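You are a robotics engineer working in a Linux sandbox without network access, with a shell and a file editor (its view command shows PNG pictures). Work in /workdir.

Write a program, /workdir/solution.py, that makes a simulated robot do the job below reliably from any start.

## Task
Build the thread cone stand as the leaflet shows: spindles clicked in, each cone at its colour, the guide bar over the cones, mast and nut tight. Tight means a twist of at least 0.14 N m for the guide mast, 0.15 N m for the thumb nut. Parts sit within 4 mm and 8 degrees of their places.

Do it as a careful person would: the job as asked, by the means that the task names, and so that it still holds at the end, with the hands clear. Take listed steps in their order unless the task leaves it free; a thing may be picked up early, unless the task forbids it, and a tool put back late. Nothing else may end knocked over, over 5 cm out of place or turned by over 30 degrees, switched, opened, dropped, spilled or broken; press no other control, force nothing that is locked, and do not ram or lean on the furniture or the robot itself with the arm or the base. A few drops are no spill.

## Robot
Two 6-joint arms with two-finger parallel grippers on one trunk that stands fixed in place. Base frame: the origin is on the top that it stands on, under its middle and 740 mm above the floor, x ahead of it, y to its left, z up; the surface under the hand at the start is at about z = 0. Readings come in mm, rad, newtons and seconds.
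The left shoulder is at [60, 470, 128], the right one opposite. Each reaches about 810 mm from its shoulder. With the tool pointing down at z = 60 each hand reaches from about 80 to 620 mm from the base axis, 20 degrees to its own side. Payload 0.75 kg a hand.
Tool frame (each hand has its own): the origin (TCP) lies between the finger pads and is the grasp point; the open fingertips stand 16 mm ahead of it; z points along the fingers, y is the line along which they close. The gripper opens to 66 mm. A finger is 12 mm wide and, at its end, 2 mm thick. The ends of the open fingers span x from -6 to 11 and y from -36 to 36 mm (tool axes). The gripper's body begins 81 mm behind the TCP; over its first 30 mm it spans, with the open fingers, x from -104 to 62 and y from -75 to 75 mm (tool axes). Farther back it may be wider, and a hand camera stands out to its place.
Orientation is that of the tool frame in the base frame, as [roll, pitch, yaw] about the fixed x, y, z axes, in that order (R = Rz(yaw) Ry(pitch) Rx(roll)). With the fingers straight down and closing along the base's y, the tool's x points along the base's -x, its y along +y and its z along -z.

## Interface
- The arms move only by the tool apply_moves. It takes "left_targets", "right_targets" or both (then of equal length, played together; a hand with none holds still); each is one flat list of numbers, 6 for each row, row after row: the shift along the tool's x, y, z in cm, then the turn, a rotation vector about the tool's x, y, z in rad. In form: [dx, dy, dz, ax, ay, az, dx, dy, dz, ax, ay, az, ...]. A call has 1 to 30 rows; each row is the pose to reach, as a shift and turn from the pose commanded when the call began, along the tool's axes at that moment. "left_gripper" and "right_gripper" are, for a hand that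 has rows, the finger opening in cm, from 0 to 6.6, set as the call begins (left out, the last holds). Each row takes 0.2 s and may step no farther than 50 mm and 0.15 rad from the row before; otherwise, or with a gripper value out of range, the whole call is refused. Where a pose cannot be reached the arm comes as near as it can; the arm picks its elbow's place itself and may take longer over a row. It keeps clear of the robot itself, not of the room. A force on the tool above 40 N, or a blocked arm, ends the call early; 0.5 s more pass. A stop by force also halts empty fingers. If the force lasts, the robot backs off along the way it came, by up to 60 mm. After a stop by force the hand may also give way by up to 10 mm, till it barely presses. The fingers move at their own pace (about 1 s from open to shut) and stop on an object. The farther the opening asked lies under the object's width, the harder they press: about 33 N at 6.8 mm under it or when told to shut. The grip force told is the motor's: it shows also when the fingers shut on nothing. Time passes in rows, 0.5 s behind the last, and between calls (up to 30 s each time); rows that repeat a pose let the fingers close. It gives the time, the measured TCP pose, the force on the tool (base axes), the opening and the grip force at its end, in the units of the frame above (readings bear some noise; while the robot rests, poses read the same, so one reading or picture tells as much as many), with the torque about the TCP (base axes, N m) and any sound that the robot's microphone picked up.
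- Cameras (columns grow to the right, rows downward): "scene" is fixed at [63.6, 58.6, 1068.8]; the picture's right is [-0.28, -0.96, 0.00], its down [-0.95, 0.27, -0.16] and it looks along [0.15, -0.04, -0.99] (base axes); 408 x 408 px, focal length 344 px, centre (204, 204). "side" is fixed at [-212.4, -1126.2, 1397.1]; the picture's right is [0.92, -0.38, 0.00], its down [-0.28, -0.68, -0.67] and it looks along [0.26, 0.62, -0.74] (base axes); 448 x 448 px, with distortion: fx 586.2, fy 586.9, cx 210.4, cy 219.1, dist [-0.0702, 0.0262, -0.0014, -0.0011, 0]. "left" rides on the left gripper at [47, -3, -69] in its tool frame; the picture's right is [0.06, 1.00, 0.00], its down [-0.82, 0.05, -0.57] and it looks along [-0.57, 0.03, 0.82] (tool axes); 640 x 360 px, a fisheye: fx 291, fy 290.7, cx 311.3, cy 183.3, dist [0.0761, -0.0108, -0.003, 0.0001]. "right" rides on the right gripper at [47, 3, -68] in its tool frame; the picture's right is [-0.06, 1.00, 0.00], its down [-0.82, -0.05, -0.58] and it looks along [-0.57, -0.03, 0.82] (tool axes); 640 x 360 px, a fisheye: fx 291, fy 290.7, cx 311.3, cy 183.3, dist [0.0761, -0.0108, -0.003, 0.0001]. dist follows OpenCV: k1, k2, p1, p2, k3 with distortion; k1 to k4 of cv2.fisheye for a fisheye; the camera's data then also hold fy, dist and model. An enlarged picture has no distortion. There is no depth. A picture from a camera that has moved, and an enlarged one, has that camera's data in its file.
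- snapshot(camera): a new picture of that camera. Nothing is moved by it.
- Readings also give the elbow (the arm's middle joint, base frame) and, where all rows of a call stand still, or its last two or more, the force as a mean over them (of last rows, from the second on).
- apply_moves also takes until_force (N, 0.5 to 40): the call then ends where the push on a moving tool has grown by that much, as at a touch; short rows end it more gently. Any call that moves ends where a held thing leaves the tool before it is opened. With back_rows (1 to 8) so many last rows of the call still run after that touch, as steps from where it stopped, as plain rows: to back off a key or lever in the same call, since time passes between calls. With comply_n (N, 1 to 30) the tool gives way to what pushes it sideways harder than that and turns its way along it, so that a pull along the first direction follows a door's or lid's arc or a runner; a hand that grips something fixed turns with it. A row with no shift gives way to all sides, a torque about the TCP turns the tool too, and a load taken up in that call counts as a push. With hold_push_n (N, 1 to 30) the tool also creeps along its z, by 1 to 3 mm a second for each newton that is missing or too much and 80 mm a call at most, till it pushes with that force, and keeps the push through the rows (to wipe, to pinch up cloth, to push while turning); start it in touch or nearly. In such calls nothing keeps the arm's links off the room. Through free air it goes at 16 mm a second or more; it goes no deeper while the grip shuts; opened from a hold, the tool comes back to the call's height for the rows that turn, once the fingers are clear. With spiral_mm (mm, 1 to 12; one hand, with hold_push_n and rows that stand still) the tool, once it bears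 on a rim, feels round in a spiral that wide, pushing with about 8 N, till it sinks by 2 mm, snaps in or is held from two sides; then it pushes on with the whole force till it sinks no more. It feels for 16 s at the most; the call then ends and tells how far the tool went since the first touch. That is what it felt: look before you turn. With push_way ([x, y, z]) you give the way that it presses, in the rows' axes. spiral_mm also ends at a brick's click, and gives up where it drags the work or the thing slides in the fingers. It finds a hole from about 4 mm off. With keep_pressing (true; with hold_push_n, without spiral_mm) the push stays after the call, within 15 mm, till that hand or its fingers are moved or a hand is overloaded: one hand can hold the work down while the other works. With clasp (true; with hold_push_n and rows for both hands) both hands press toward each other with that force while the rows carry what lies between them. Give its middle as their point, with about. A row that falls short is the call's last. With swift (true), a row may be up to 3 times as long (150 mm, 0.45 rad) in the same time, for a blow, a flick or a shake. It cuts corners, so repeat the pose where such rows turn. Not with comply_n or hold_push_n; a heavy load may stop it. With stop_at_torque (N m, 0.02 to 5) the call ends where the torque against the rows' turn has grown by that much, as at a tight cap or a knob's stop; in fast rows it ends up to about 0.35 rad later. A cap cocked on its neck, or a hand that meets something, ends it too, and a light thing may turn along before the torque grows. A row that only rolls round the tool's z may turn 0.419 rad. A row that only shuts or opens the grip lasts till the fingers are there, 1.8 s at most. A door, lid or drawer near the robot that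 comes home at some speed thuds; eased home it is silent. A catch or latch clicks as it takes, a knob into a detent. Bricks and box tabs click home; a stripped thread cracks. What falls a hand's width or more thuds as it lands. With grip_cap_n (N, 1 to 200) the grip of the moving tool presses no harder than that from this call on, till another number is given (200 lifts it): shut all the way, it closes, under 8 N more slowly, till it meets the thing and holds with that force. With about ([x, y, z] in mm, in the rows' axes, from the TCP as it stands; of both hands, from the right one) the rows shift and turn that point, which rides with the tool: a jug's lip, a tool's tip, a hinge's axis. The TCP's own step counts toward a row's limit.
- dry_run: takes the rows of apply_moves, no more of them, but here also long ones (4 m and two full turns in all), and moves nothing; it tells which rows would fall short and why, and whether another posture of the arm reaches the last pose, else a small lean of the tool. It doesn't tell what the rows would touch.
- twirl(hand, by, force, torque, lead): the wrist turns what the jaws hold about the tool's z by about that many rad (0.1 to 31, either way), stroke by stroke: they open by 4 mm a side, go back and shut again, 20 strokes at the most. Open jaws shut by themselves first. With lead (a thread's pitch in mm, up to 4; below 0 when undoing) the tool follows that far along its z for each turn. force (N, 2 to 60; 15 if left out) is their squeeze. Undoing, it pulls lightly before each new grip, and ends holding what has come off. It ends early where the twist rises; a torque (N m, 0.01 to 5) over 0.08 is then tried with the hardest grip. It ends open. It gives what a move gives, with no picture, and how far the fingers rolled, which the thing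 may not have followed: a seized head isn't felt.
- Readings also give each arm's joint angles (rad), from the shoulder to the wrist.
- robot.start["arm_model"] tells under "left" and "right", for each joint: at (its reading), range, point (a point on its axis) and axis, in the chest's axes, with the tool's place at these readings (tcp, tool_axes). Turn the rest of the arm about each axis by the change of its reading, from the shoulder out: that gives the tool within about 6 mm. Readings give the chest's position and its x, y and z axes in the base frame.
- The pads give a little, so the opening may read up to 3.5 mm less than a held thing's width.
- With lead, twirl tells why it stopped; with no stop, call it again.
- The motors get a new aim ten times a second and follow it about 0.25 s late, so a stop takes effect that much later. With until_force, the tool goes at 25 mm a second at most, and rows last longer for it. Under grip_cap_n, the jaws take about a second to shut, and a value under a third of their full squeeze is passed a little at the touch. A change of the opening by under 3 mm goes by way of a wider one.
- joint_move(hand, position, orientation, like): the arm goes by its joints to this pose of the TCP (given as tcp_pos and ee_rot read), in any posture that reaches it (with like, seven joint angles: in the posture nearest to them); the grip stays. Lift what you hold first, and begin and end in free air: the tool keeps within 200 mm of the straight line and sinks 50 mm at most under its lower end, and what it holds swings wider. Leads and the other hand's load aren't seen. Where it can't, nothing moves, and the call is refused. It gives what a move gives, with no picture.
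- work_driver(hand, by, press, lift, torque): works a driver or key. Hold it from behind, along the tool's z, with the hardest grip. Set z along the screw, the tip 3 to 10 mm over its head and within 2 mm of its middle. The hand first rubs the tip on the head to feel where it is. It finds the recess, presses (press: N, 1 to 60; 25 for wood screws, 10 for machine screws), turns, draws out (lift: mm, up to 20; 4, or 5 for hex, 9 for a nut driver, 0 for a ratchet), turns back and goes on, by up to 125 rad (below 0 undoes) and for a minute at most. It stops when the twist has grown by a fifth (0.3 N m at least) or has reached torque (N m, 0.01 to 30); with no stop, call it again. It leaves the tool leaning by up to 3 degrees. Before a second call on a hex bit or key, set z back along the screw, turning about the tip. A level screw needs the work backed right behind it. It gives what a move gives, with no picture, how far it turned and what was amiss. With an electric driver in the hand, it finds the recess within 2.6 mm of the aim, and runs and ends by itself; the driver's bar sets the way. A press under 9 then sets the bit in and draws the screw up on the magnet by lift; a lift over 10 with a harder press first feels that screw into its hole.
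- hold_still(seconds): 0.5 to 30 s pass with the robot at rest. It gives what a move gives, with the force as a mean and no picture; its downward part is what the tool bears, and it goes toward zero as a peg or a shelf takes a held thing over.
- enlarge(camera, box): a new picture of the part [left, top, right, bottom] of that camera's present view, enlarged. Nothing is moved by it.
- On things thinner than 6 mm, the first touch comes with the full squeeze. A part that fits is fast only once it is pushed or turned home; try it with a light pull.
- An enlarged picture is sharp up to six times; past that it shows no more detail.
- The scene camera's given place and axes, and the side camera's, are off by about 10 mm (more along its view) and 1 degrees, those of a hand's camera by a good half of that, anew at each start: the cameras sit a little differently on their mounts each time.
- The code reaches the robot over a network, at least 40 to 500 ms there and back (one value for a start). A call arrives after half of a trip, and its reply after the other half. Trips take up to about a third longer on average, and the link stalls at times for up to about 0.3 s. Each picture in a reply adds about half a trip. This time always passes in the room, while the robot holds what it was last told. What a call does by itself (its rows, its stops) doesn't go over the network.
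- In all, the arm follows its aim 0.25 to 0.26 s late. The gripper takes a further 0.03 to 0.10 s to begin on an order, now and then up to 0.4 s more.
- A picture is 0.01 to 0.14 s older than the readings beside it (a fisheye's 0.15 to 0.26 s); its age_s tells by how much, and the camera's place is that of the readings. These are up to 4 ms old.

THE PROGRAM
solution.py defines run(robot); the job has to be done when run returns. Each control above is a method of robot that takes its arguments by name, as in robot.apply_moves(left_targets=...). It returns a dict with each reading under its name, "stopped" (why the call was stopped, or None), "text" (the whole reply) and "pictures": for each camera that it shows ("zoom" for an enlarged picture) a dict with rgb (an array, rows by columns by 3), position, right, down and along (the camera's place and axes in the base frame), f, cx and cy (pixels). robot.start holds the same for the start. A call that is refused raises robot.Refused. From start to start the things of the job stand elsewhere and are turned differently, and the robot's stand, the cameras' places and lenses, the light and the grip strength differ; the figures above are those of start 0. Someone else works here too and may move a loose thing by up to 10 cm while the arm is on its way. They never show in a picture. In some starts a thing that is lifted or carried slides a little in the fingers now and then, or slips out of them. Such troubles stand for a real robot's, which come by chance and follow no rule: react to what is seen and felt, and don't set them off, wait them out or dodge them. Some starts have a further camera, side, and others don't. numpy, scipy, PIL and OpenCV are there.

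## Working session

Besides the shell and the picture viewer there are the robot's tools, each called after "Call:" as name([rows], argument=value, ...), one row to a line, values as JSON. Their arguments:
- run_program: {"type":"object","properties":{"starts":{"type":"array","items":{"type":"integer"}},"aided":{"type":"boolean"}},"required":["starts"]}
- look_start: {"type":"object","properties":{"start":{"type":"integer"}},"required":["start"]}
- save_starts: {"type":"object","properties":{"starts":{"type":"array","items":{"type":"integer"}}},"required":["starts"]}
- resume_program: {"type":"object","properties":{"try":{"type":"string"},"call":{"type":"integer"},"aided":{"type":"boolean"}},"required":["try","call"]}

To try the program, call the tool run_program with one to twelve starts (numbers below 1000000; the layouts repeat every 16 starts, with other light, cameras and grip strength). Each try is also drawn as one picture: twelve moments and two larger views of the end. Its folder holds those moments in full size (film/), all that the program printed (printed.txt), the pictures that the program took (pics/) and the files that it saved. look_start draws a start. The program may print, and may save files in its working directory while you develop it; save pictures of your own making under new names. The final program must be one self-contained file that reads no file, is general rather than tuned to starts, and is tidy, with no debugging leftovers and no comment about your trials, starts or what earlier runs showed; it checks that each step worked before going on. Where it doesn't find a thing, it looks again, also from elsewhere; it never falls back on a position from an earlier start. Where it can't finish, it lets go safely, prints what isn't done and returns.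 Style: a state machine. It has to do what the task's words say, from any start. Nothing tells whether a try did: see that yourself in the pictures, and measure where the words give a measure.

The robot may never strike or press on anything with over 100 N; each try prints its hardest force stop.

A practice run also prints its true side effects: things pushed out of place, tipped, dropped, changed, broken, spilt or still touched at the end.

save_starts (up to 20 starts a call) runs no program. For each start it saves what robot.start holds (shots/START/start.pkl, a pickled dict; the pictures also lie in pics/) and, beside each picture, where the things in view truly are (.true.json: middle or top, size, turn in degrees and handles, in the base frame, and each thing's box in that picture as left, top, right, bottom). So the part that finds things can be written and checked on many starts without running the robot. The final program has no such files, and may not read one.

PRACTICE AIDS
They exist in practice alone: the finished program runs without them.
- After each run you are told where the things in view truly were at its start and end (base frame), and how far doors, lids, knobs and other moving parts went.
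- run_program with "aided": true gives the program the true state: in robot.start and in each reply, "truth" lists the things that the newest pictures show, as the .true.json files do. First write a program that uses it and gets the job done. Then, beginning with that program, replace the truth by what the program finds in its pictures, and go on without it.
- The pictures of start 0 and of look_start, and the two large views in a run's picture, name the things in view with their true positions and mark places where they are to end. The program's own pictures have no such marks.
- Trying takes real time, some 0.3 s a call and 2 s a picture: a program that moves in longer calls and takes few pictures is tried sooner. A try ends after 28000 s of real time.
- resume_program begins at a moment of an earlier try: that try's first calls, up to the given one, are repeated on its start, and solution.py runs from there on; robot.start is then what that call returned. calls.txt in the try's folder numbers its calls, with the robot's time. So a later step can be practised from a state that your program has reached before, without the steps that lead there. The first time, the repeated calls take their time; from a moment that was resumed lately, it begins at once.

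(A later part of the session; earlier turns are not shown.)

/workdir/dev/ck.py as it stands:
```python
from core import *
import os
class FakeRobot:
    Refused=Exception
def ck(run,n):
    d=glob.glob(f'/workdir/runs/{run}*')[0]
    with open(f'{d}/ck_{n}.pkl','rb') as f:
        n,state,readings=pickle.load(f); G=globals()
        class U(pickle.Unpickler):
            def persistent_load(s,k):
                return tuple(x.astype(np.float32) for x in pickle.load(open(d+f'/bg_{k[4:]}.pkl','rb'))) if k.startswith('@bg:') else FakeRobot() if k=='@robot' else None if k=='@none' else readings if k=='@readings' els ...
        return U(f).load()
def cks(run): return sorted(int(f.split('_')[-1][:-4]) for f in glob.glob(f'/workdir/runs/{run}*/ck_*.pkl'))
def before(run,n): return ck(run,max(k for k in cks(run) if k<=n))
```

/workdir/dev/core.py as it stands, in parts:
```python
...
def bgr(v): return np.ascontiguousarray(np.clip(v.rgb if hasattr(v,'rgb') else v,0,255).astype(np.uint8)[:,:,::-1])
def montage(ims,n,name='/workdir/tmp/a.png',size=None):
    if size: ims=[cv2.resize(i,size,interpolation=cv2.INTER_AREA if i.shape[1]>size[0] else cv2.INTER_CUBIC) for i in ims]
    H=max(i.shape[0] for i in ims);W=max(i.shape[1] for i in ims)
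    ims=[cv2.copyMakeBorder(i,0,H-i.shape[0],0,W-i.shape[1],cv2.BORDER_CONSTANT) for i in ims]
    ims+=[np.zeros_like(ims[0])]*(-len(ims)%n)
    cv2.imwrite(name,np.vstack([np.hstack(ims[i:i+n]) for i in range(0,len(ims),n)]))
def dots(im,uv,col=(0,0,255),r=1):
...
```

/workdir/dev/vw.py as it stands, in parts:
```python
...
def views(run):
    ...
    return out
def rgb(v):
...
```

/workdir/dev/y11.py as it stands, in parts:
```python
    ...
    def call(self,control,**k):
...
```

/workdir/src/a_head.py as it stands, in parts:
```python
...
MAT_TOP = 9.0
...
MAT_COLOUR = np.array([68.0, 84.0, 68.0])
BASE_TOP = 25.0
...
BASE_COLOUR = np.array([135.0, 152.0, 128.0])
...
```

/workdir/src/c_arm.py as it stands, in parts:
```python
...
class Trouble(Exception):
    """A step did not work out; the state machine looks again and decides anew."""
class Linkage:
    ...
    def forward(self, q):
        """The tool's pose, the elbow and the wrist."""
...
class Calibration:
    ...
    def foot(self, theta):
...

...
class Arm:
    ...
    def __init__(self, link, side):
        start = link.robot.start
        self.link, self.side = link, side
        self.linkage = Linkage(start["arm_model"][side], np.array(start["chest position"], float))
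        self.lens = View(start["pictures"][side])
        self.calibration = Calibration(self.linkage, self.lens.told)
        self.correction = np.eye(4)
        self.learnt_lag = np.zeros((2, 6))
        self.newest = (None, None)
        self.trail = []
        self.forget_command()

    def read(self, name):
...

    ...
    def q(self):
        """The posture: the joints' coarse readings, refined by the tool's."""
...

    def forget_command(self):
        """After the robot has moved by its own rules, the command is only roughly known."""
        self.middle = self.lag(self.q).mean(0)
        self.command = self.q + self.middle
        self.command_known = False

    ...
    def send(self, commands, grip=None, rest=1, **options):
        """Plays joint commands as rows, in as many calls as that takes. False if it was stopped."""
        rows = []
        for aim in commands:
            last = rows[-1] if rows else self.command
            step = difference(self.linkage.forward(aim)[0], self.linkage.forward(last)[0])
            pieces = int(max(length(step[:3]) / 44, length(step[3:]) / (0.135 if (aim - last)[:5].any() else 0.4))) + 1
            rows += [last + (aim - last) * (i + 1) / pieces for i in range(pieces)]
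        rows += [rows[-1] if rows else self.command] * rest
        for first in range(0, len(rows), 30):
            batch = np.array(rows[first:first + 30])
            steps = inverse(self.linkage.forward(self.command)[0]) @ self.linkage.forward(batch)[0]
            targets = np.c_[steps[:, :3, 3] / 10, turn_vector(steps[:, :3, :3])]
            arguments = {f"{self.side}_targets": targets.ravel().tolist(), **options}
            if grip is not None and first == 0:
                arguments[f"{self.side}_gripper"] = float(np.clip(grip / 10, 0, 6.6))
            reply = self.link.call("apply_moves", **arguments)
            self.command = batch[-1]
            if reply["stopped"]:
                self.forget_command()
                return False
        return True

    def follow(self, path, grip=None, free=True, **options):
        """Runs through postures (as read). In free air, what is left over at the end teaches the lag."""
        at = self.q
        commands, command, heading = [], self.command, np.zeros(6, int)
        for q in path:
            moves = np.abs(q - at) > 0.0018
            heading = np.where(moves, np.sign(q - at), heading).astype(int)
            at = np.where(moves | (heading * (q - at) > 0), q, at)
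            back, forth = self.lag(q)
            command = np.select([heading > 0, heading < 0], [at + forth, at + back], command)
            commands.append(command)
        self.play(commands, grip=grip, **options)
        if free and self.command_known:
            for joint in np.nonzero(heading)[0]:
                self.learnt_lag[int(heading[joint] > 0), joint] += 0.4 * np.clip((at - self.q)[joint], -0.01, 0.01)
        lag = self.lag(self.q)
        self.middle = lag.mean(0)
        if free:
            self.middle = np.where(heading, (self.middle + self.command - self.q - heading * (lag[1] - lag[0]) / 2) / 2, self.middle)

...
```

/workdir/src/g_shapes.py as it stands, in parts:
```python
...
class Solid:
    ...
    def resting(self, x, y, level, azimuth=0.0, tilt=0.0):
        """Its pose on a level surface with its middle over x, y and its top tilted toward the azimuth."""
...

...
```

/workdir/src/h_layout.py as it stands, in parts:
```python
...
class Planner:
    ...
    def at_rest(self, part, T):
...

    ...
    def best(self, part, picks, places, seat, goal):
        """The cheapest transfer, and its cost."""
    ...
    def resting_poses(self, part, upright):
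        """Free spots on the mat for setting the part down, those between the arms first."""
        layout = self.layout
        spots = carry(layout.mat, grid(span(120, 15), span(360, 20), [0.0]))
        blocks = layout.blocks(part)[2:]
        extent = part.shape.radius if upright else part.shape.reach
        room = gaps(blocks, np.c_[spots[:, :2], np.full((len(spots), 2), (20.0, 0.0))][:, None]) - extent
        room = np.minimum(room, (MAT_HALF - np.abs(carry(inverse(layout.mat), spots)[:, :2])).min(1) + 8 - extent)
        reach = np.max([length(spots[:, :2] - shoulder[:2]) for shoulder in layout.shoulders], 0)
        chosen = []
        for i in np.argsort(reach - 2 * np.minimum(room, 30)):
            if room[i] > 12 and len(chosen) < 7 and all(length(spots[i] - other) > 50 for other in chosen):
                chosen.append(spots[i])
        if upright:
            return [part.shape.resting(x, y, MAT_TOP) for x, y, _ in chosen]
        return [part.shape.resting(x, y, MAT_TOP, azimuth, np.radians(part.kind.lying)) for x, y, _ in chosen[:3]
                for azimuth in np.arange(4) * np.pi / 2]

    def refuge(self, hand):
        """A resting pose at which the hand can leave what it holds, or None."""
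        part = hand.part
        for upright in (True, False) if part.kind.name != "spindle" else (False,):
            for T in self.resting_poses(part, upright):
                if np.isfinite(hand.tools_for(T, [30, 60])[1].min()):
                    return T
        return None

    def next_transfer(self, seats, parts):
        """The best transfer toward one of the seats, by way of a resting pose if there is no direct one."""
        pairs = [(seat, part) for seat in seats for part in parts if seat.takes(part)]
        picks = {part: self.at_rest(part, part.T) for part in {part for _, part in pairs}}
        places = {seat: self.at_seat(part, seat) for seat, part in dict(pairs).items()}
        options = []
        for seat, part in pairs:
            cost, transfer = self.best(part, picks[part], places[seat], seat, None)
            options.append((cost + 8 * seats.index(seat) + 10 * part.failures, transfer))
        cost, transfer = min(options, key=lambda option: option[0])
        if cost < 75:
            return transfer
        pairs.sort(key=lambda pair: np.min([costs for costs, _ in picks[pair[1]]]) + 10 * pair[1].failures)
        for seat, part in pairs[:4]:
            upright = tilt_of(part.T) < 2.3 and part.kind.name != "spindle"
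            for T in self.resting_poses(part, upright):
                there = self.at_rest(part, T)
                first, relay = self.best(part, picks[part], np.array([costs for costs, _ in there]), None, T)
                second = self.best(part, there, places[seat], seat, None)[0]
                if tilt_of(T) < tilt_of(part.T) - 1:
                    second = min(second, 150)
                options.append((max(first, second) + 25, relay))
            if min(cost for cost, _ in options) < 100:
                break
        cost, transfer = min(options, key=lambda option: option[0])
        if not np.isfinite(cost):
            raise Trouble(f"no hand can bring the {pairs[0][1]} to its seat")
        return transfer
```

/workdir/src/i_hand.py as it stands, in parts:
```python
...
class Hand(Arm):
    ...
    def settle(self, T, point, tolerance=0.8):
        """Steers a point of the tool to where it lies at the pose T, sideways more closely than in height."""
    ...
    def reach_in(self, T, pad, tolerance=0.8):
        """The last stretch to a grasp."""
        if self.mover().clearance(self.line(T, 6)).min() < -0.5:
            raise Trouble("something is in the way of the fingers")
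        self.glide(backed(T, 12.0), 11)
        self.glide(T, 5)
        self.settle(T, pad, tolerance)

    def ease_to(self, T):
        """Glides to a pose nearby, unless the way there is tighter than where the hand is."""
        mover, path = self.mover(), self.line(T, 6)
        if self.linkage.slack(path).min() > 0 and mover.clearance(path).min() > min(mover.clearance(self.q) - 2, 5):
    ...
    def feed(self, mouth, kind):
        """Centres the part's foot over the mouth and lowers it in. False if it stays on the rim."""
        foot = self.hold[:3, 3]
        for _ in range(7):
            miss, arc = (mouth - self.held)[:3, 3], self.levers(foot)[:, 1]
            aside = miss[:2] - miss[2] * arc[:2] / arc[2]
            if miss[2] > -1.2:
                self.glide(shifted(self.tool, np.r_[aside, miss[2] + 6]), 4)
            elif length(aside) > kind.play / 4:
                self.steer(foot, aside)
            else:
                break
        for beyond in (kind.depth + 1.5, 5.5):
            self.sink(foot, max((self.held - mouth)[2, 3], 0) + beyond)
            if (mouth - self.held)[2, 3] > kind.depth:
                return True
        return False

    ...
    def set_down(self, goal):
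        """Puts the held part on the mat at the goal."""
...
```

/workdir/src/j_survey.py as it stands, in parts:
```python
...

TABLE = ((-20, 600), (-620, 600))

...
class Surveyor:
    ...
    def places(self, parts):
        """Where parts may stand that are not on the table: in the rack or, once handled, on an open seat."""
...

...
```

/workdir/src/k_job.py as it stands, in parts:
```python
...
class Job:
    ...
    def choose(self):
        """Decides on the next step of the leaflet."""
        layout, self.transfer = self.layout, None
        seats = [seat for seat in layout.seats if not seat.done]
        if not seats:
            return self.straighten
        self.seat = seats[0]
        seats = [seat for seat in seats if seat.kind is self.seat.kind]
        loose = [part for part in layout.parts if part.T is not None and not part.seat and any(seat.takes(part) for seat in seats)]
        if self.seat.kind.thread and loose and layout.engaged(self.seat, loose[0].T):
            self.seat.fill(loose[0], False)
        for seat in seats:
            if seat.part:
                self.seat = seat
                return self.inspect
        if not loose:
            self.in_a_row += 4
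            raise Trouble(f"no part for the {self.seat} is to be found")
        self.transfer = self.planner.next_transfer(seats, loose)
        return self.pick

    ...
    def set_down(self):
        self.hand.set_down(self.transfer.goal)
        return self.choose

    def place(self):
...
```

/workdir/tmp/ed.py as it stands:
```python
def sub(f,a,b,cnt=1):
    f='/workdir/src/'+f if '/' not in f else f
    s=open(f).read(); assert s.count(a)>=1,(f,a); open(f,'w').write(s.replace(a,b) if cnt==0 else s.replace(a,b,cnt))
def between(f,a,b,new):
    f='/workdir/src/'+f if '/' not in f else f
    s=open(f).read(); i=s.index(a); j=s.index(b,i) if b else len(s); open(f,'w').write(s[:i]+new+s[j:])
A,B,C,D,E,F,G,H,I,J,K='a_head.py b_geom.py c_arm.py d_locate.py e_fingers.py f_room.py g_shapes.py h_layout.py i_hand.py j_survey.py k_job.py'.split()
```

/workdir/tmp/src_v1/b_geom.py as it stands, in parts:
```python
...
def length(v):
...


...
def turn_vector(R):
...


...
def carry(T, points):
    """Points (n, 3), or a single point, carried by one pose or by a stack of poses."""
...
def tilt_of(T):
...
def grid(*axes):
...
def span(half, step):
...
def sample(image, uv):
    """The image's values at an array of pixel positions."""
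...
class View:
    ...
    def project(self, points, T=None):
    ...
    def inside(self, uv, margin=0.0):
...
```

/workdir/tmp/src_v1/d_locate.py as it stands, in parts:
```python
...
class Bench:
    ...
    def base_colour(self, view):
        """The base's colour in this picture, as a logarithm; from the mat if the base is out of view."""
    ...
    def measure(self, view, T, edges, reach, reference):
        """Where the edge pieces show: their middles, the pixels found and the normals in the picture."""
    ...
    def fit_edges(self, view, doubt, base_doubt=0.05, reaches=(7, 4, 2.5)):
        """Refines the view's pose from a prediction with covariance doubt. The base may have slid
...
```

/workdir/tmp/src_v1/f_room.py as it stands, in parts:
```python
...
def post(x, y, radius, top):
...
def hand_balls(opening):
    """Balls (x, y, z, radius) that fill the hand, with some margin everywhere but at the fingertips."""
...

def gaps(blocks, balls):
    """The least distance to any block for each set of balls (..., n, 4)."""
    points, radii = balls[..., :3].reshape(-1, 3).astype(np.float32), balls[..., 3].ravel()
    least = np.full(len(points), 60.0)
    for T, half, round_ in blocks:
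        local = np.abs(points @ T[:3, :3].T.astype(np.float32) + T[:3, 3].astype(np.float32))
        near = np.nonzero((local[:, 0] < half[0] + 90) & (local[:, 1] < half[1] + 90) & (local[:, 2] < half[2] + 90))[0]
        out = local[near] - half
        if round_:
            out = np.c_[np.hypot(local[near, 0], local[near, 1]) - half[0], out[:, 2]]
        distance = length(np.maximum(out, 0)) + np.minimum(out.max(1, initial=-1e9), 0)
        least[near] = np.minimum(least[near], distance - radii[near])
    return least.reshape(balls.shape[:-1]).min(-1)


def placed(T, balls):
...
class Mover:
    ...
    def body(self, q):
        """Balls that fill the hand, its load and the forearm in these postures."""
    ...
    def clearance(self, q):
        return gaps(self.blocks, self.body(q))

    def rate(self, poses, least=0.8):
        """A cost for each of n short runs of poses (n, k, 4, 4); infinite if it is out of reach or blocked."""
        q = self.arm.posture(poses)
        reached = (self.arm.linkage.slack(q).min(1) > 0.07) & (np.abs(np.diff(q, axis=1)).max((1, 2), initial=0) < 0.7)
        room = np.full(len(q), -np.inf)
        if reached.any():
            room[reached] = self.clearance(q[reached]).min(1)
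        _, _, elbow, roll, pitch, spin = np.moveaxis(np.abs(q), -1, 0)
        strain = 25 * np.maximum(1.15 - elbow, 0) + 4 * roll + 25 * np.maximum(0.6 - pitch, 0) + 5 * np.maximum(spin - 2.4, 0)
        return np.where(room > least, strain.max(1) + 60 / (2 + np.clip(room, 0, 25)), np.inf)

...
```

```bash
cd /workdir/tmp; cat > e1.py <<'EOF'
from ed import *
# --- the robot's own body
sub(C,'''        self.trail = []
        self.forget_command()
''','''        self.trail, self.barred = [], []
        self.forget_command()
''')
sub(C,'''    def forget_command(self):''','''    def own_room(self, q):
        """About how far the hand stays from where the robot keeps it off the arm's own foot."""
        x, y, _ = self.linkage.shoulder
        room = gaps([post(x, y, 84, 60), post(x, y, 40, 130)], placed(self.linkage.forward(q)[0], WIDE_HAND))
        return room - sum(20 * np.maximum(1 - np.abs(q - other).max(-1) / 0.3, 0) for other in self.barred)

    def vet(self, batch, targets):
        """Rows near the robot's own body are tried dry: they would fall short without a word."""
        pole = gaps([post(0, 0, 75, 1200)], placed(self.linkage.forward(batch)[0], WIDE_HAND))
        room = np.minimum(self.own_room(batch), pole)
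        if room.min() < 20 and "fall short" in self.link.call("dry_run", **targets)["text"]:
            self.barred.append(batch[room.argmin()])
            raise Trouble(f"the {self.side} arm would meet the robot's body")

    def forget_command(self):''')
sub(C,'''            targets = np.c_[steps[:, :3, 3] / 10, turn_vector(steps[:, :3, :3])]
            arguments = {f"{self.side}_targets": targets.ravel().tolist(), **options}
''','''            targets = {f"{self.side}_targets": np.c_[steps[:, :3, 3] / 10, turn_vector(steps[:, :3, :3])].ravel().tolist()}
            if (batch != self.command).any():
                self.vet(batch, targets)
            arguments = {**targets, **options}
''')
sub(C,'''        if free and self.command_known:
''','''        if free and np.abs(at - self.q).max() > 0.06:
            self.forget_command()
            raise Trouble(f"the {self.side} arm did not get there")
        if free and self.command_known:
''')
sub(C,'''        lag = self.lag(self.q)
        self.middle = lag.mean(0)
''','''            self.learnt_lag = np.clip(self.learnt_lag, -0.02, 0.02)
        lag = self.lag(self.q)
        self.middle = lag.mean(0)
''')
sub(F,'''def gaps(blocks, balls):''','''WIDE_HAND = hand_balls(60) + (0, 0, 0, 30)


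def gaps(blocks, balls):''')
sub(F,'''        return gaps(self.blocks, self.body(q))
''','''        return np.minimum(gaps(self.blocks, self.body(q)), self.arm.own_room(q) + 10)
''')
sub(F,'''        room = np.full(len(q), -np.inf)
        if reached.any():
            room[reached] = self.clearance(q[reached]).min(1)
''','''        room, own = np.full((2, len(q)), -99.0)
        if reached.any():
            room[reached], own[reached] = self.clearance(q[reached]).min(1), self.arm.own_room(q[reached]).min(1)
''')
sub(F,'''strain.max(1) + 60 / (2 + np.clip(room, 0, 25)), np.inf)''','''strain.max(1) + 60 / (2 + np.clip(room, 0, 25)) + 2 * np.maximum(10 - own, 0), np.inf)''')
sub(I,'''        self.settle(T, pad, tolerance)

    def ease_to''','''        self.settle(T, pad, tolerance)
        if length(carry(T, pad) - carry(self.tool, pad)) > 6:
            raise Trouble("the fingers do not get to their place")

    def ease_to''')
sub(I,'''        for beyond in (kind.depth + 1.5, 5.5):
''','''        for beyond in (kind.depth + 1.5, 5.5) if length(aside) < 2.5 * kind.play else ():
''')
# --- relays
between(H,'''        for seat, part in pairs[:4]:
            upright''','''        cost, transfer = min(options, key=lambda option: option[0])
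        if not''','''        for upright in (True, False):
            for seat, part in pairs[:4]:
                if min(cost for cost, _ in options) > (100 if upright else 140):
                    options += self.relays(part, picks[part], places[seat], upright)
''')
sub(H,'''    def next_transfer(self''','''    def relays(self, part, picks, places, upright):
        """Transfers to resting poses from which the part gets on more easily, with their costs."""
        options = []
        for T in self.resting_poses(part, upright):
            there = self.at_rest(part, T)
            first, relay = self.best(part, picks, np.array([costs for costs, _ in there]), None, T)
            second = self.best(part, there, places, None, None)[0]
            if tilt_of(T) < tilt_of(part.T) - 1:
                second = min(second, 150)
            elif not upright and length((T - part.T)[:2, 3]) > 100:
                second = min(second, 300)
            options.append((max(first, second) + 25, relay))
        return options

    def next_transfer(self''')
sub(H,'''        if upright:
            return [part.shape.resting(x, y, MAT_TOP) for x, y, _ in chosen]
''','''        if upright:
            return [part.shape.resting(x, y, MAT_TOP) for x, y, _ in chosen if part.kind.name != "spindle"]
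''')
sub(H,'''        for upright in (True, False) if part.kind.name != "spindle" else (False,):''','''        for upright in (True, False):''')
sub(J,"TABLE = ((-20, 600), (-620, 600))","TABLE = ((-100, 600), (-620, 600))")
EOF
python e1.py; cd ..; sed -n '/def relays/,$p' src/h_layout.py; cat src/d_locate.py
```

```text
    def relays(self, part, picks, places, upright):
        """Transfers to resting poses from which the part gets on more easily, with their costs."""
        options = []
        for T in self.resting_poses(part, upright):
            there = self.at_rest(part, T)
            first, relay = self.best(part, picks, np.array([costs for costs, _ in there]), None, T)
            second = self.best(part, there, places, None, None)[0]
            if tilt_of(T) < tilt_of(part.T) - 1:
                second = min(second, 150)
            elif not upright and length((T - part.T)[:2, 3]) > 100:
                second = min(second, 300)
            options.append((max(first, second) + 25, relay))
        return options

    def next_transfer(self, seats, parts):
        """The best transfer toward one of the seats, by way of a resting pose if there is no direct one."""
        pairs = [(seat, part) for seat in seats for part in parts if seat.takes(part)]
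        picks = {part: self.at_rest(part, part.T) for part in {part for _, part in pairs}}
        places = {seat: self.at_seat(part, seat) for seat, part in dict(pairs).items()}
        options = []
        for seat, part in pairs:
            cost, transfer = self.best(part, picks[part], places[seat], seat, None)
            options.append((cost + 8 * seats.index(seat) + 10 * part.failures, transfer))
        cost, transfer = min(options, key=lambda option: option[0])
        if cost < 75:
            return transfer
        pairs.sort(key=lambda pair: np.min([costs for costs, _ in picks[pair[1]]]) + 10 * pair[1].failures)
        for upright in (True, False):
            for seat, part in pairs[:4]:
                if min(cost for cost, _ in options) > (100 if upright else 140):
                    options += self.relays(part, picks[part], places[seat], upright)
        cost, transfer = min(options, key=lambda option: option[0])
        if not np.isfinite(cost):
            raise Trouble(f"no hand can bring the {pairs[0][1]} to its seat")
        return transfer


# ---------------------------------------------------------------- locating a camera by the base and the mat

class Edges:
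    """Short straight edge pieces. Seen from above, each is brighter to the left of its run."""

    def __init__(self, lines):
        pieces = []
        for a, b, kind, channel, step in lines:
            a, b = np.array(a, float), np.array(b, float)
            n = max(1, round(length(b - a) / step))
            pieces += [(a + (b - a) * (i + 0.1) / n, a + (b - a) * (i + 0.9) / n, kind, channel) for i in range(n)]
        self.a, self.b, self.kind, self.channel = (np.array(column) for column in zip(*pieces))


def outline(x0, x1, y0, y1, z, inset=0.0):
    """The four sides of a rectangle, counter-clockwise, each shortened by inset at both ends."""
    corners = np.array([(x1, y0, z), (x1, y1, z), (x0, y1, z), (x0, y0, z)], float)
    sides = zip(corners, np.roll(corners, -1, 0))
    return [(a + unit(b - a) * inset, b - unit(b - a) * inset) for a, b in sides]


def base_edges():
    lines = [(a, b, "base", 1, 14) for a, b in outline(-BASE_HALF[0], BASE_HALF[0], -BASE_HALF[1], BASE_HALF[1], BASE_TOP)]
    lines += [(a, b, "label", -1, 12) for y in SEATS for a, b in outline(-44.4, -31.6, y - 19.4, y + 19.4, BASE_TOP, 2.5)]
    return Edges(lines)


def mat_edges():
    lines = [(b, a, "mat", 0, 20) for a, b in outline(-149.0, 149.0, -398.4, 398.4, MAT_TOP)]
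    lines += [((x, -380, MAT_TOP), (x, 380, MAT_TOP), "grid", 1, 20) for x in (np.arange(14) - 6.5) * 19.96]
    lines += [((-130, y, MAT_TOP), (130, y, MAT_TOP), "grid", 1, 20) for y in np.arange(-19, 20) * 19.975]
    return Edges(lines)


def base_picture(per_mm, margin=20):
    """The base from above as logarithmic colours; the labels are left blank, their frames drawn."""
    k = 8
    half = BASE_HALF + margin
    image = np.full((int(2 * half[0] * k), int(2 * half[1] * k), 3), MAT_COLOUR, np.float32)

    def paint(x0, x1, y0, y1, colour):
        image[int((x0 + half[0]) * k):int((x1 + half[0]) * k), int((y0 + half[1]) * k):int((y1 + half[1]) * k)] = colour

    paint(-BASE_HALF[0], BASE_HALF[0], -BASE_HALF[1], BASE_HALF[1], BASE_COLOUR)
    for y, colour in zip(SEATS, THREAD_COLOURS.values()):
        paint(-45, -31, y - 20, y + 20, (215, 205, 185))
        paint(-44.3, -31.7, y - 19.3, y + 19.3, colour)
        cv2.circle(image, (int((y + half[1]) * k), int(half[0] * k)), int(3.3 * k), (35, 42, 35), -1)
    image = cv2.resize(image, None, fx=per_mm / k, fy=per_mm / k, interpolation=cv2.INTER_AREA)
    return np.log(cv2.GaussianBlur(image, (0, 0), max(0.7, 0.6 * per_mm)) + 20)


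def cells(half, per_mm):
    return (np.arange(int(round(2 * half * per_mm))) + 0.5) / per_mm - half


def search_flat(view, picture, z, around, reach, angles, mix=np.eye(3)):
    """The best match for a flat thing's picture (4 mm to a pixel) near a flat pose: its score and its pose."""
    best = (-1.0, around)
    x, y = (cells(2 * size + reach, 0.25) for size in picture.shape[:2])
    for angle in angles:
        T = around @ flat_pose(0, 0, angle)
        image = np.log(view.from_above(shifted(T, z * UP), x, y)[0] + 20) @ mix
        match = cv2.matchTemplate(image.astype(np.float32), picture, cv2.TM_CCOEFF_NORMED)
        i, j = np.unravel_index(match.argmax(), match.shape)
        if match[i, j] > best[0]:
            best = (match[i, j], T @ flat_pose(4 * i - reach, 4 * j - reach, 0))
    return best


class Bench:
    """The mat and the stand's base. Their edges tell where a camera truly is."""

    MARKS = ([(0, y, 9, 9) for y in SEATS] + [(-38, y + end, 11, 12) for y in SEATS for end in (-16, 16)]
             + [(x, y, 12, 12) for x in (-50, 50) for y in (-155, 155)])

    def __init__(self):
        self.base = self.mat = None
        self.base_edges, self.mat_edges = base_edges(), mat_edges()
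        self.pictures = {per_mm: base_picture(per_mm) for per_mm in (0.25, 1, 2)}

    def search_base(self, view, around, reach, angles):
        return search_flat(view, self.pictures[0.25], BASE_TOP, around, reach, angles)

    def search_mat(self, view):
        """The mat is the green rectangle round the base."""
        picture = np.outer(*(np.abs(cells(half + 16, 0.25)) < half for half in MAT_HALF)).astype(np.float32)
        return search_flat(view, picture, MAT_TOP, self.base, 160, span(0.3, 0.01), np.array([-0.8, 1.0, -0.4]))

    def marks(self, view, base, reach, per_mm):
        """Holes, label ends and corners of the base that show clearly: their places and pixels."""
        top = shifted(base, BASE_TOP * UP)
        half = (BASE_HALF + 20).astype(int)
        image = np.log(view.from_above(top, cells(half[0] + reach, per_mm), cells(half[1] + reach, per_mm))[0] + 20)
        places, pixels = [], []
        for x, y, a, b in self.MARKS:
            r0, r1, c0, c1 = np.array([x - a + half[0], x + a + half[0], y - b + half[1], y + b + half[1]]).astype(int) * per_mm
            extra = 2 * reach * per_mm
            match = cv2.matchTemplate(image[r0:r1 + extra, c0:c1 + extra], self.pictures[per_mm][r0:r1, c0:c1],
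                                      cv2.TM_CCOEFF_NORMED)
            i, j = np.unravel_index(match.argmax(), match.shape)
            if match[i, j] > 0.78 and 0 < i < extra and 0 < j < extra:
                found = np.array([i + summit(*match[i - 1:i + 2, j]), j + summit(*match[i, j - 1:j + 2])]) / per_mm - reach
                places.append((x, y, BASE_TOP))
                pixels.append(view.project(carry(top, [x + found[0], y + found[1], 0])))
        return np.array(places).reshape(-1, 3), np.array(pixels).reshape(-1, 2)

    def fit_marks(self, view, spread):
        """Moves the view onto the base's marks, from up to a few centimetres off."""
        prior, x = view.T, np.zeros(6)
        for reach, per_mm, noise in ((24, 1, 3.0), (8, 2, 1.0)):
            places, pixels = self.marks(view, self.base, reach, per_mm)
            if len(places) < 5:
                view.T = prior
                return False
            points = carry(self.base, places)
            x = least_squares(lambda x: np.r_[(view.project(points, nudged(prior, x)) - pixels).ravel() / noise, x / spread],
                              x, loss="cauchy", x_scale=spread).x
            view.T = nudged(prior, x)
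        return True

    def base_colour(self, view):
        """The base's colour in this picture, as a logarithm; from the mat if the base is out of view."""
        for T, points, gain in ((self.base, grid(span(25, 6) + 8, span(145, 10), [BASE_TOP]), 1.0),
                                (self.mat, grid(span(140, 10), span(390, 10), [MAT_TOP]), BASE_COLOUR / MAT_COLOUR)):
            if T is None:
                continue
            uv = view.project(carry(T, points))
            colours = sample(view.rgb, uv[view.inside(uv, 2)]) + 2
            green = colours[(colours[:, 1] > 1.03 * colours[:, 0]) & (colours[:, 1] > 35)]
            if len(green) > 25:
                green = green[green[:, 1] > 0.75 * np.percentile(green[:, 1], 90 if T is self.base else 55)]
                return np.log(np.median(green, 0) * gain)
        return np.log(BASE_COLOUR)

    def measure(self, view, T, edges, reach, reference):
        """Where the edge pieces show: their middles, the pixels found and the normals in the picture."""
        run = np.linspace(0, 1, 11)[None, :, None]
        points = carry(T, edges.a[:, None] * (1 - run) + edges.b[:, None] * run)
        middles, uv = points[:, 5], view.project(points)
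        sight = unit(middles - view.eye)
        is_grid = edges.kind == "grid"
        usable = view.inside(uv, reach + 4).all(1) & (sight @ view.T[:3, 2] > 0.3) & (sight[:, 2] < -0.3)
        usable &= length(uv[:, -1] - uv[:, 0]) > np.where(is_grid, 10, 4)
        for height in (0, BASE_TOP - MAT_TOP):
            local = carry(inverse(self.base), middles + sight * height / np.minimum(sight[:, 2:], -0.1))
            usable &= ~(is_grid & (np.abs(local[:, :2]) < BASE_HALF + 8).all(1))
        middles, uv, kind, channel = middles[usable], uv[usable], edges.kind[usable], edges.channel[usable]
        rows = np.arange(len(uv))
        normals = unit(uv[:, -1] - uv[:, 0]) @ np.array([[0.0, -1.0], [1.0, 0.0]])
        if not len(rows):
            return middles, uv[:, 5], normals
        offsets = span(reach + 4, 0.5)
        patches = sample(view.rgb, uv[:, :, None] + normals[:, None, None] * offsets[:, None])
        profiles = patches.mean(1)
        slopes = 2 * gaussian_filter1d(profiles, 1.6, axis=1, order=1)
        ridges = -4 * gaussian_filter1d(profiles[..., 1], 2.0, axis=1, order=2, truncate=6)
        inward = profiles[:, -3:].mean(1) - profiles[:, :3].mean(1)
        response = np.select([kind[:, None] == "grid", kind[:, None] == "label"],
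                             [ridges, (slopes * unit(inward)[:, None]).sum(-1)], slopes[rows, :, channel])
        j = response[:, 8:-8].argmax(1) + 8
        before, peak, after = response[rows, j - 1], response[rows, j], response[rows, j + 1]
        found = uv[:, 5] + normals * (offsets[j] + 0.5 * summit(before, peak, after))[:, None]
        right, left = (np.log(profiles[rows, j + side] + 2) - reference for side in (-6, 6))
        even = np.all([patches[rows, :, j + side, 1].std(1) < 0.1 * profiles[rows, j + side, 1] for side in (-6, 6)], 0)

        def green(colour, darkest, brightest):
            return (colour[:, 1] - colour[:, 0] > -0.05) & (colour[:, 1] > darkest) & (colour[:, 1] < brightest)

        fits = np.select(
            [kind == "base", kind == "mat", kind == "grid"],
            [green(left, -0.4, 0.3) & green(right, -1.2, -0.2) & even,
             green(right, -1.1, -0.3) & (left[:, 0] - right[:, 0] > 0.3) & even,
             green(left, -1.1, -0.3) & green(right, -1.1, -0.3) & even & (np.abs(left - right)[:, 1] < 0.04) & (peak > 0.6)],
            green(right, -0.4, 0.3) & even & (peak > 10))
        good = fits & (peak > before) & (peak >= after)
        return middles[good], found[good], normals[good]

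    def fit_edges(self, view, doubt, base_doubt=0.05, reaches=(7, 4, 2.5)):
        """Refines the view's pose from a prediction with covariance doubt. The base may have slid
        on the mat by base_doubt (mm). Gives the information gained, the base's pose and the number
        of pieces that agree on the base and on the mat."""
        prior, base_prior, x = view.T, self.base, np.zeros(9)
        firmness = block_diag(np.linalg.inv(doubt), np.diag(np.array([base_doubt, base_doubt, base_doubt / 150]) ** -2.0))
        steps = np.diag([1e-2] * 3 + [1e-5] * 3 + [1e-2, 1e-2, 1e-5])
        base = base_prior
        for reach in reaches:
            reference = self.base_colour(view)
            sets = [self.measure(view, base, self.base_edges, reach, reference)]
            if self.mat is not None:
                sets.append(self.measure(view, self.mat, self.mat_edges, reach, reference))
            points, found, normals = (np.concatenate(column) for column in zip(*sets))
            on_base = np.arange(len(points)) < len(sets[0][0])
            local = carry(inverse(base), points)

            def misfits(x):
                now = np.where(on_base[:, None], carry(base_prior @ flat_pose(*x[6:]), local), points)
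                return ((view.project(now, nudged(prior, x[:6])) - found) * normals).sum(1)

            r = misfits(x)
            J = np.stack([(misfits(x + step) - r) / step.max() for step in steps], 1)
            noise = np.where(on_base, 0.7, 1.0) * max(0.16 * reach, 0.4)
            change, trust = np.zeros(9), np.ones(len(r))
            for _ in range(10):
                weighted = J * (trust / noise ** 2)[:, None]
                change = -np.linalg.solve(weighted.T @ J + firmness, weighted.T @ r + firmness @ x)
                trust = 1 / (1 + ((r + J @ change) / (2 * noise)) ** 2) ** 2
            x = x + change
            view.T, base = nudged(prior, x[:6]), base_prior @ flat_pose(*x[6:])
        agree = trust > 0.4
        return (weighted.T @ J)[:6, :6], base, int((agree & on_base).sum()), int((agree & ~on_base).sum())
```

```bash
cd /workdir; cat dev/vw.py; ls runs/027_start48 | head -30; ls runs/027_start48/pics | head -20; head -30 runs/027_start48/notes.txt | cut -c1-200; du -sh runs; df -h . | tail -1
```

```text
from core import *
# vw.py run n1 n2 ... (call numbers or ranges a-b or state regex) : pictures with fits drawn
import re,os
def views(run):
    d=glob.glob(f'/workdir/runs/{run}*')[0]; out=[]
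    for e in pickle.load(open(d+'/views.pkl','rb')):
        v=View.__new__(View); v.__dict__.update(e); v.cache={}; v.covers=[(globals()[s],T) for s,T in e['covers']]; out.append(v)
    files=sorted([f for f in glob.glob(d+'/pics/*.png') if not os.path.basename(f).startswith('000')],key=lambda f:int(os.path.basename(f).split('_')[0]))[-len(out):]
    for v,f in zip(out,files): v.path=f
    return out
def rgb(v):
    v.rgb=cv2.imread(v.path)[:,:,::-1].astype(np.float32); return v
if __name__=='__main__':
    V=views(sys.argv[1]); ims=[]; size=int(os.environ.get('S',420)); n=int(os.environ.get('N',4))
    for a in sys.argv[2:]:
        m=re.fullmatch(r'(\d+)(?:-(\d+))?(z?)',a)
        for v in V:
            if (int(m[1])<=v.n<=int(m[2] or m[1]) and (not m[3] or 'zoom' in v.file)) if m else re.search(a,v.state+' '+v.file+' '+' '.join(f[0] for f in v.fits)):
                rgb(v); im=overlay(v,globals()[v.fits[-1][0]],v.fits[-1][3]) if v.fits else cv2.convertScaleAbs(bgr(v),alpha=1.2)
                im=cv2.resize(im,(size,size*im.shape[0]//im.shape[1]),interpolation=cv2.INTER_AREA); cv2.putText(im,f"{v.n} {v.state} "+' '.join('%.2f'%f[4] for f in v.fits),(5,18),0,.55,(0,255,255),2); ims.append(im)
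    montage(ims[:24],n)
bg_scene.pkl
calls.txt
ck_0.pkl
ck_100.pkl
ck_102.pkl
ck_113.pkl
ck_125.pkl
ck_127.pkl
ck_13.pkl
ck_138.pkl
ck_150.pkl
ck_152.pkl
ck_163.pkl
ck_175.pkl
ck_177.pkl
ck_188.pkl
ck_200.pkl
ck_202.pkl
ck_213.pkl
ck_225.pkl
ck_227.pkl
ck_238.pkl
ck_25.pkl
ck_250.pkl
ck_252.pkl
ck_263.pkl
ck_27.pkl
ck_275.pkl
ck_277.pkl
ck_288.pkl
000_left.json
000_left.png
000_right.json
000_right.png
000_scene.json
000_scene.png
000_side.json
000_side.png
007_scene.json
007_scene.png
008_zoom.json
008_zoom.png
009_zoom.json
009_zoom.png
010_zoom.json
010_zoom.png
011_zoom.json
011_zoom.png
012_zoom.json
012_zoom.png
[0] BEGIN t=0 real 0 
[4] SURVEY t=15 real 7 
[13]   look (75, 0) [ 8.1 -1.2  0.1] [ 0.1  0.4 -0. ] sd 15.0 base [320. -56.] -0.00
[13]   look (76, 609) [-1.1 -4.4 -2.8] [ 0.2 -0.2  0.1] sd 15.0 base [321.4 -56. ] 0.01
[13]   stock 18s lost | cream cone:[ 204.4 -480.6  0. ],0 amber cone:[ 366.3 -414.2  9.9],0 red cone:[ 226.3 -268.5  9. ],0 black cone:[ 339.9 -285.6  7.9],1 rack:[250.2 239.  9.7],0 bar:[447.8 -53.4 
[13] CALIBRATE t=15 real 84 
[15]   look (0, 0) [0. 0. 0.] [0. 0. 0.] sd 5.0 base [314.1 -44.8] 0.73
[17]   look (0, 0) [0. 0. 0.] [0. 0. 0.] sd 5.0 base [314.1 -44.8] 0.73
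[19]   look (0, 0) [0. 0. 0.] [0. 0. 0.] sd 5.0 base [314.1 -44.8] 0.73
[21]   look (0, 0) [0. 0. 0.] [0. 0. 0.] sd 5.0 base [314.1 -44.8] 0.73
[23]   look (0, 0) [0. 0. 0.] [0. 0. 0.] sd 5.0 base [314.1 -44.8] 0.73
[25]   look (0, 0) [0. 0. 0.] [0. 0. 0.] sd 5.0 base [314.1 -44.8] 0.73
[25] TROUBLE the left camera does not find the base
[25] RECOVER t=74 real 142 
[27] SURVEY t=79 real 144 
[38]   look (75, 611) [ 0.  -0.2 -0. ] [0. 0. 0.] sd 1.5 base [314.1 -44.8] 0.73
[38]     try cream cone 0.81 [ 204.4 -480.6    0.3] 0
[38]     try amber cone 0.80 [ 366.  -414.1   10.9] 0
[38]     try red cone 0.81 [ 226.3 -268.5    9. ] 0
[38]     try black cone 0.58 [ 340.2 -285.5    7. ] 1
[38]     try rack 0.71 [250.  238.7  10.5] 1
[38]     try bar 0.53 [447.5 -53.5  21.6] 0
[38]     try mast 0.50 [431.5 146.5   9.7] 0
[38]     try adapter 0.66 [468.7 271.8  10.8] 0
[38]     try adapter 0.65 [192.9 144.4   8. ] 25
[38]     try adapter 0.62 [296.5 145.5   9.9] 0
[38]     try nut 0.68 [ 450.7 -217.     8.6] 3
[38]     try spindle 0.54 [250.4 261.5  13.5] 0
[38]     try spindle 0.53 [250.8 216.6  13.6] 0
[38]     try spindle 0.52 [249.4 306.4  13.4] 1
3.2G	runs
/dev/vda        252G  4.9G   77G   6% /
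```

```bash
cd /workdir/tmp; cp ../src/d_locate.py d_old.py; cat > e2.py <<'EOF'
from ed import *
between(D,'    def base_colour(self, view):','    def measure(self','''    def base_colour(self, view):
        """The base's colour in this picture, as a logarithm; from the mat if the base is out of view."""
        surfaces, smooth = [], cv2.blur(view.rgb, (3, 3)) + 2
        for T, points, gain in ((self.base, grid(span(25, 6) + 8, span(145, 10), [BASE_TOP]), 1.0),
                                (self.mat, grid(span(140, 10), span(390, 10), [MAT_TOP]), BASE_COLOUR / MAT_COLOUR)):
            if T is not None:
                uv = view.project(carry(T, points))
                colours = sample(smooth, uv[view.inside(uv, 2)])
                surfaces.append(np.log(colours[colours[:, 1] > 35] * gain))
        hues = [colours[:, 1] - colours[:, 0] for colours in surfaces]
        if sum(map(len, hues)) > 25:
            green = np.percentile(np.concatenate(hues), 75) - 0.1
            for colours, hue, share in zip(surfaces, hues, (90, 55)):
                colours = colours[hue > green]
                if len(colours) > 25:
                    return np.median(colours[colours[:, 1] > np.percentile(colours[:, 1], share) - 0.29], 0)
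        return np.log(BASE_COLOUR)

''')
sub(K,'''        if not seats:
            return self.straighten
''','''        if not seats or self.in_a_row >= self.PATIENCE:
            return self.give_up if seats else self.straighten
''')
sub(K,'''        self.hand.set_down(self.transfer.goal)
        return self.choose''','''        self.hand.set_down(self.transfer.goal)
        self.in_a_row += 1
        return self.choose''')
EOF
python e2.py; cd ../dev; cat > k6.py <<'EOF'
from ck import *
from vw import views,rgb
G={}; G.update(globals()); exec(open('/workdir/tmp/d_old.py').read(),G); old=G['Bench'].base_colour
for n in (44,45,46,47,48,49,50,54,55,58):
    run=f'027_start{n}'; V=[v for v in views(run) if hasattr(v,'edges') and 'zoom' not in v.file and v.camera in('left','right')]
    L=ck(run,cks(run)[-1]).layout; D=[]; E=[]
    for v in V[::max(len(V)//25,1)]:
        rgb(v); a,b=old(L,v),L.base_colour(v); D.append(np.r_[b-a,b[1]-b[0],v.camera=='left'])
        r=L.fit_edges(v,np.diag(np.r_[[3.]*3,[.01]*3]**2),.7); E.append((sum(v.edges),r[2]+r[3])); del v.rgb
    D=np.array(D); E=np.array(E)
    print(n,len(D),'maxdiff',np.abs(D[:,:3]).max(0),'med',np.median(D[:,:3],0),'hue L/R',[D[D[:,4]==k,3].round(2).min(initial=9) for k in(1,0)],[D[D[:,4]==k,3].round(2).max(initial=-9) for k in(1,0)],'edges',E.mean(0),'min ratio %.2f'%((E[:,1]+1)/(E[:,0]+1)).min(),E.min(0))
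EOF
OMP_NUM_THREADS=1 timeout 550 python k6.py
```

```text
44 29 maxdiff [0.79 0.87 0.82] med [-0.  0.  0.] hue L/R [np.float64(-0.02), np.float64(0.12)] [np.float64(0.1), np.float64(0.14)] edges [160.55 161.69] min ratio 0.02 [43  0]
45 33 maxdiff [0.86 0.94 0.91] med [0. 0. 0.] hue L/R [np.float64(-0.01), np.float64(0.05)] [np.float64(0.12), np.float64(0.09)] edges [99.76 96.91] min ratio 0.04 [10  2]
46 30 maxdiff [0.71 0.64 0.7 ] med [ 0. -0. -0.] hue L/R [np.float64(0.04), np.float64(-0.04)] [np.float64(0.07), np.float64(0.08)] edges [ 95.03 104.83] min ratio 0.72 [11 13]
47 32 maxdiff [0.08 0.05 0.06] med [-0. -0. -0.] hue L/R [np.float64(0.05), np.float64(0.1)] [np.float64(0.11), np.float64(0.15)] edges [102.   103.47] min ratio 0.97 [16 21]
48 32 maxdiff [0.33 0.15 0.19] med [0.22 0.03 0.  ] hue L/R [np.float64(-0.07), np.float64(9.0)] [np.float64(-0.07), np.float64(-9.0)] edges [  0.   193.19] min ratio 31.00 [ 0 30]
49 36 maxdiff [1.26 1.38 1.41] med [-0. -0. -0.] hue L/R [np.float64(-0.08), np.float64(-0.03)] [np.float64(0.07), np.float64(0.1)] edges [125.22 118.42] min ratio 0.02 [21  1]
50 31 maxdiff [0.77 0.64 0.7 ] med [-0. -0. -0.] hue L/R [np.float64(0.06), np.float64(-0.08)] [np.float64(0.07), np.float64(0.05)] edges [120.42 107.97] min ratio 0.19 [4 5]
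54 33 maxdiff [1.47 1.59 1.64] med [ 0. -0. -0.] hue L/R [np.float64(-0.07), np.float64(-0.09)] [np.float64(0.09), np.float64(0.04)] edges [160.64 148.7 ] min ratio 0.01 [44  0]
55 26 maxdiff [0.34 0.31 0.32] med [ 0. -0. -0.] hue L/R [np.float64(0.06), np.float64(-0.05)] [np.float64(0.1), np.float64(0.08)] edges [92.23 92.62] min ratio 0.83 [9 8]
58 29 maxdiff [0.15 0.24 0.26] med [ 0. -0. -0.] hue L/R [np.float64(0.06), np.float64(-0.03)] [np.float64(0.08), np.float64(0.11)] edges [96.38 96.  ] min ratio 0.76 [8 8]
```

```bash
cd /workdir/dev; cat > k7.py <<'EOF'
from ck import *
from vw import views,rgb
G={}; G.update(globals()); exec(open('/workdir/tmp/d_old.py').read(),G); old=G['Bench'].base_colour
ims=[]
for n in (44,45,49,50,54):
    run=f'027_start{n}'; V=[v for v in views(run) if hasattr(v,'edges') and 'zoom' not in v.file and v.camera in('left','right')]
    L=ck(run,cks(run)[-1]).layout
    for v in V[::max(len(V)//25,1)]:
        rgb(v); a,b=old(L,v),L.base_colour(v)
        if np.abs(a-b).max()>.3 and len(ims)<12:
            im=bgr(v); uv=v.project(carry(L.base,grid(span(25, 6) + 8, span(145, 10), [BASE_TOP]))); dots(im,uv[v.inside(uv,2)])
            cv2.putText(im,f"{n}/{v.n} {np.exp(a).round()} {np.exp(b).round()} {v.edges}",(5,18),0,.55,(0,255,255),2); ims.append(im)
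        del v.rgb
montage(ims,3,size=(560,315))
EOF
OMP_NUM_THREADS=1 timeout 550 python k7.py
```

```text
(no output)
```

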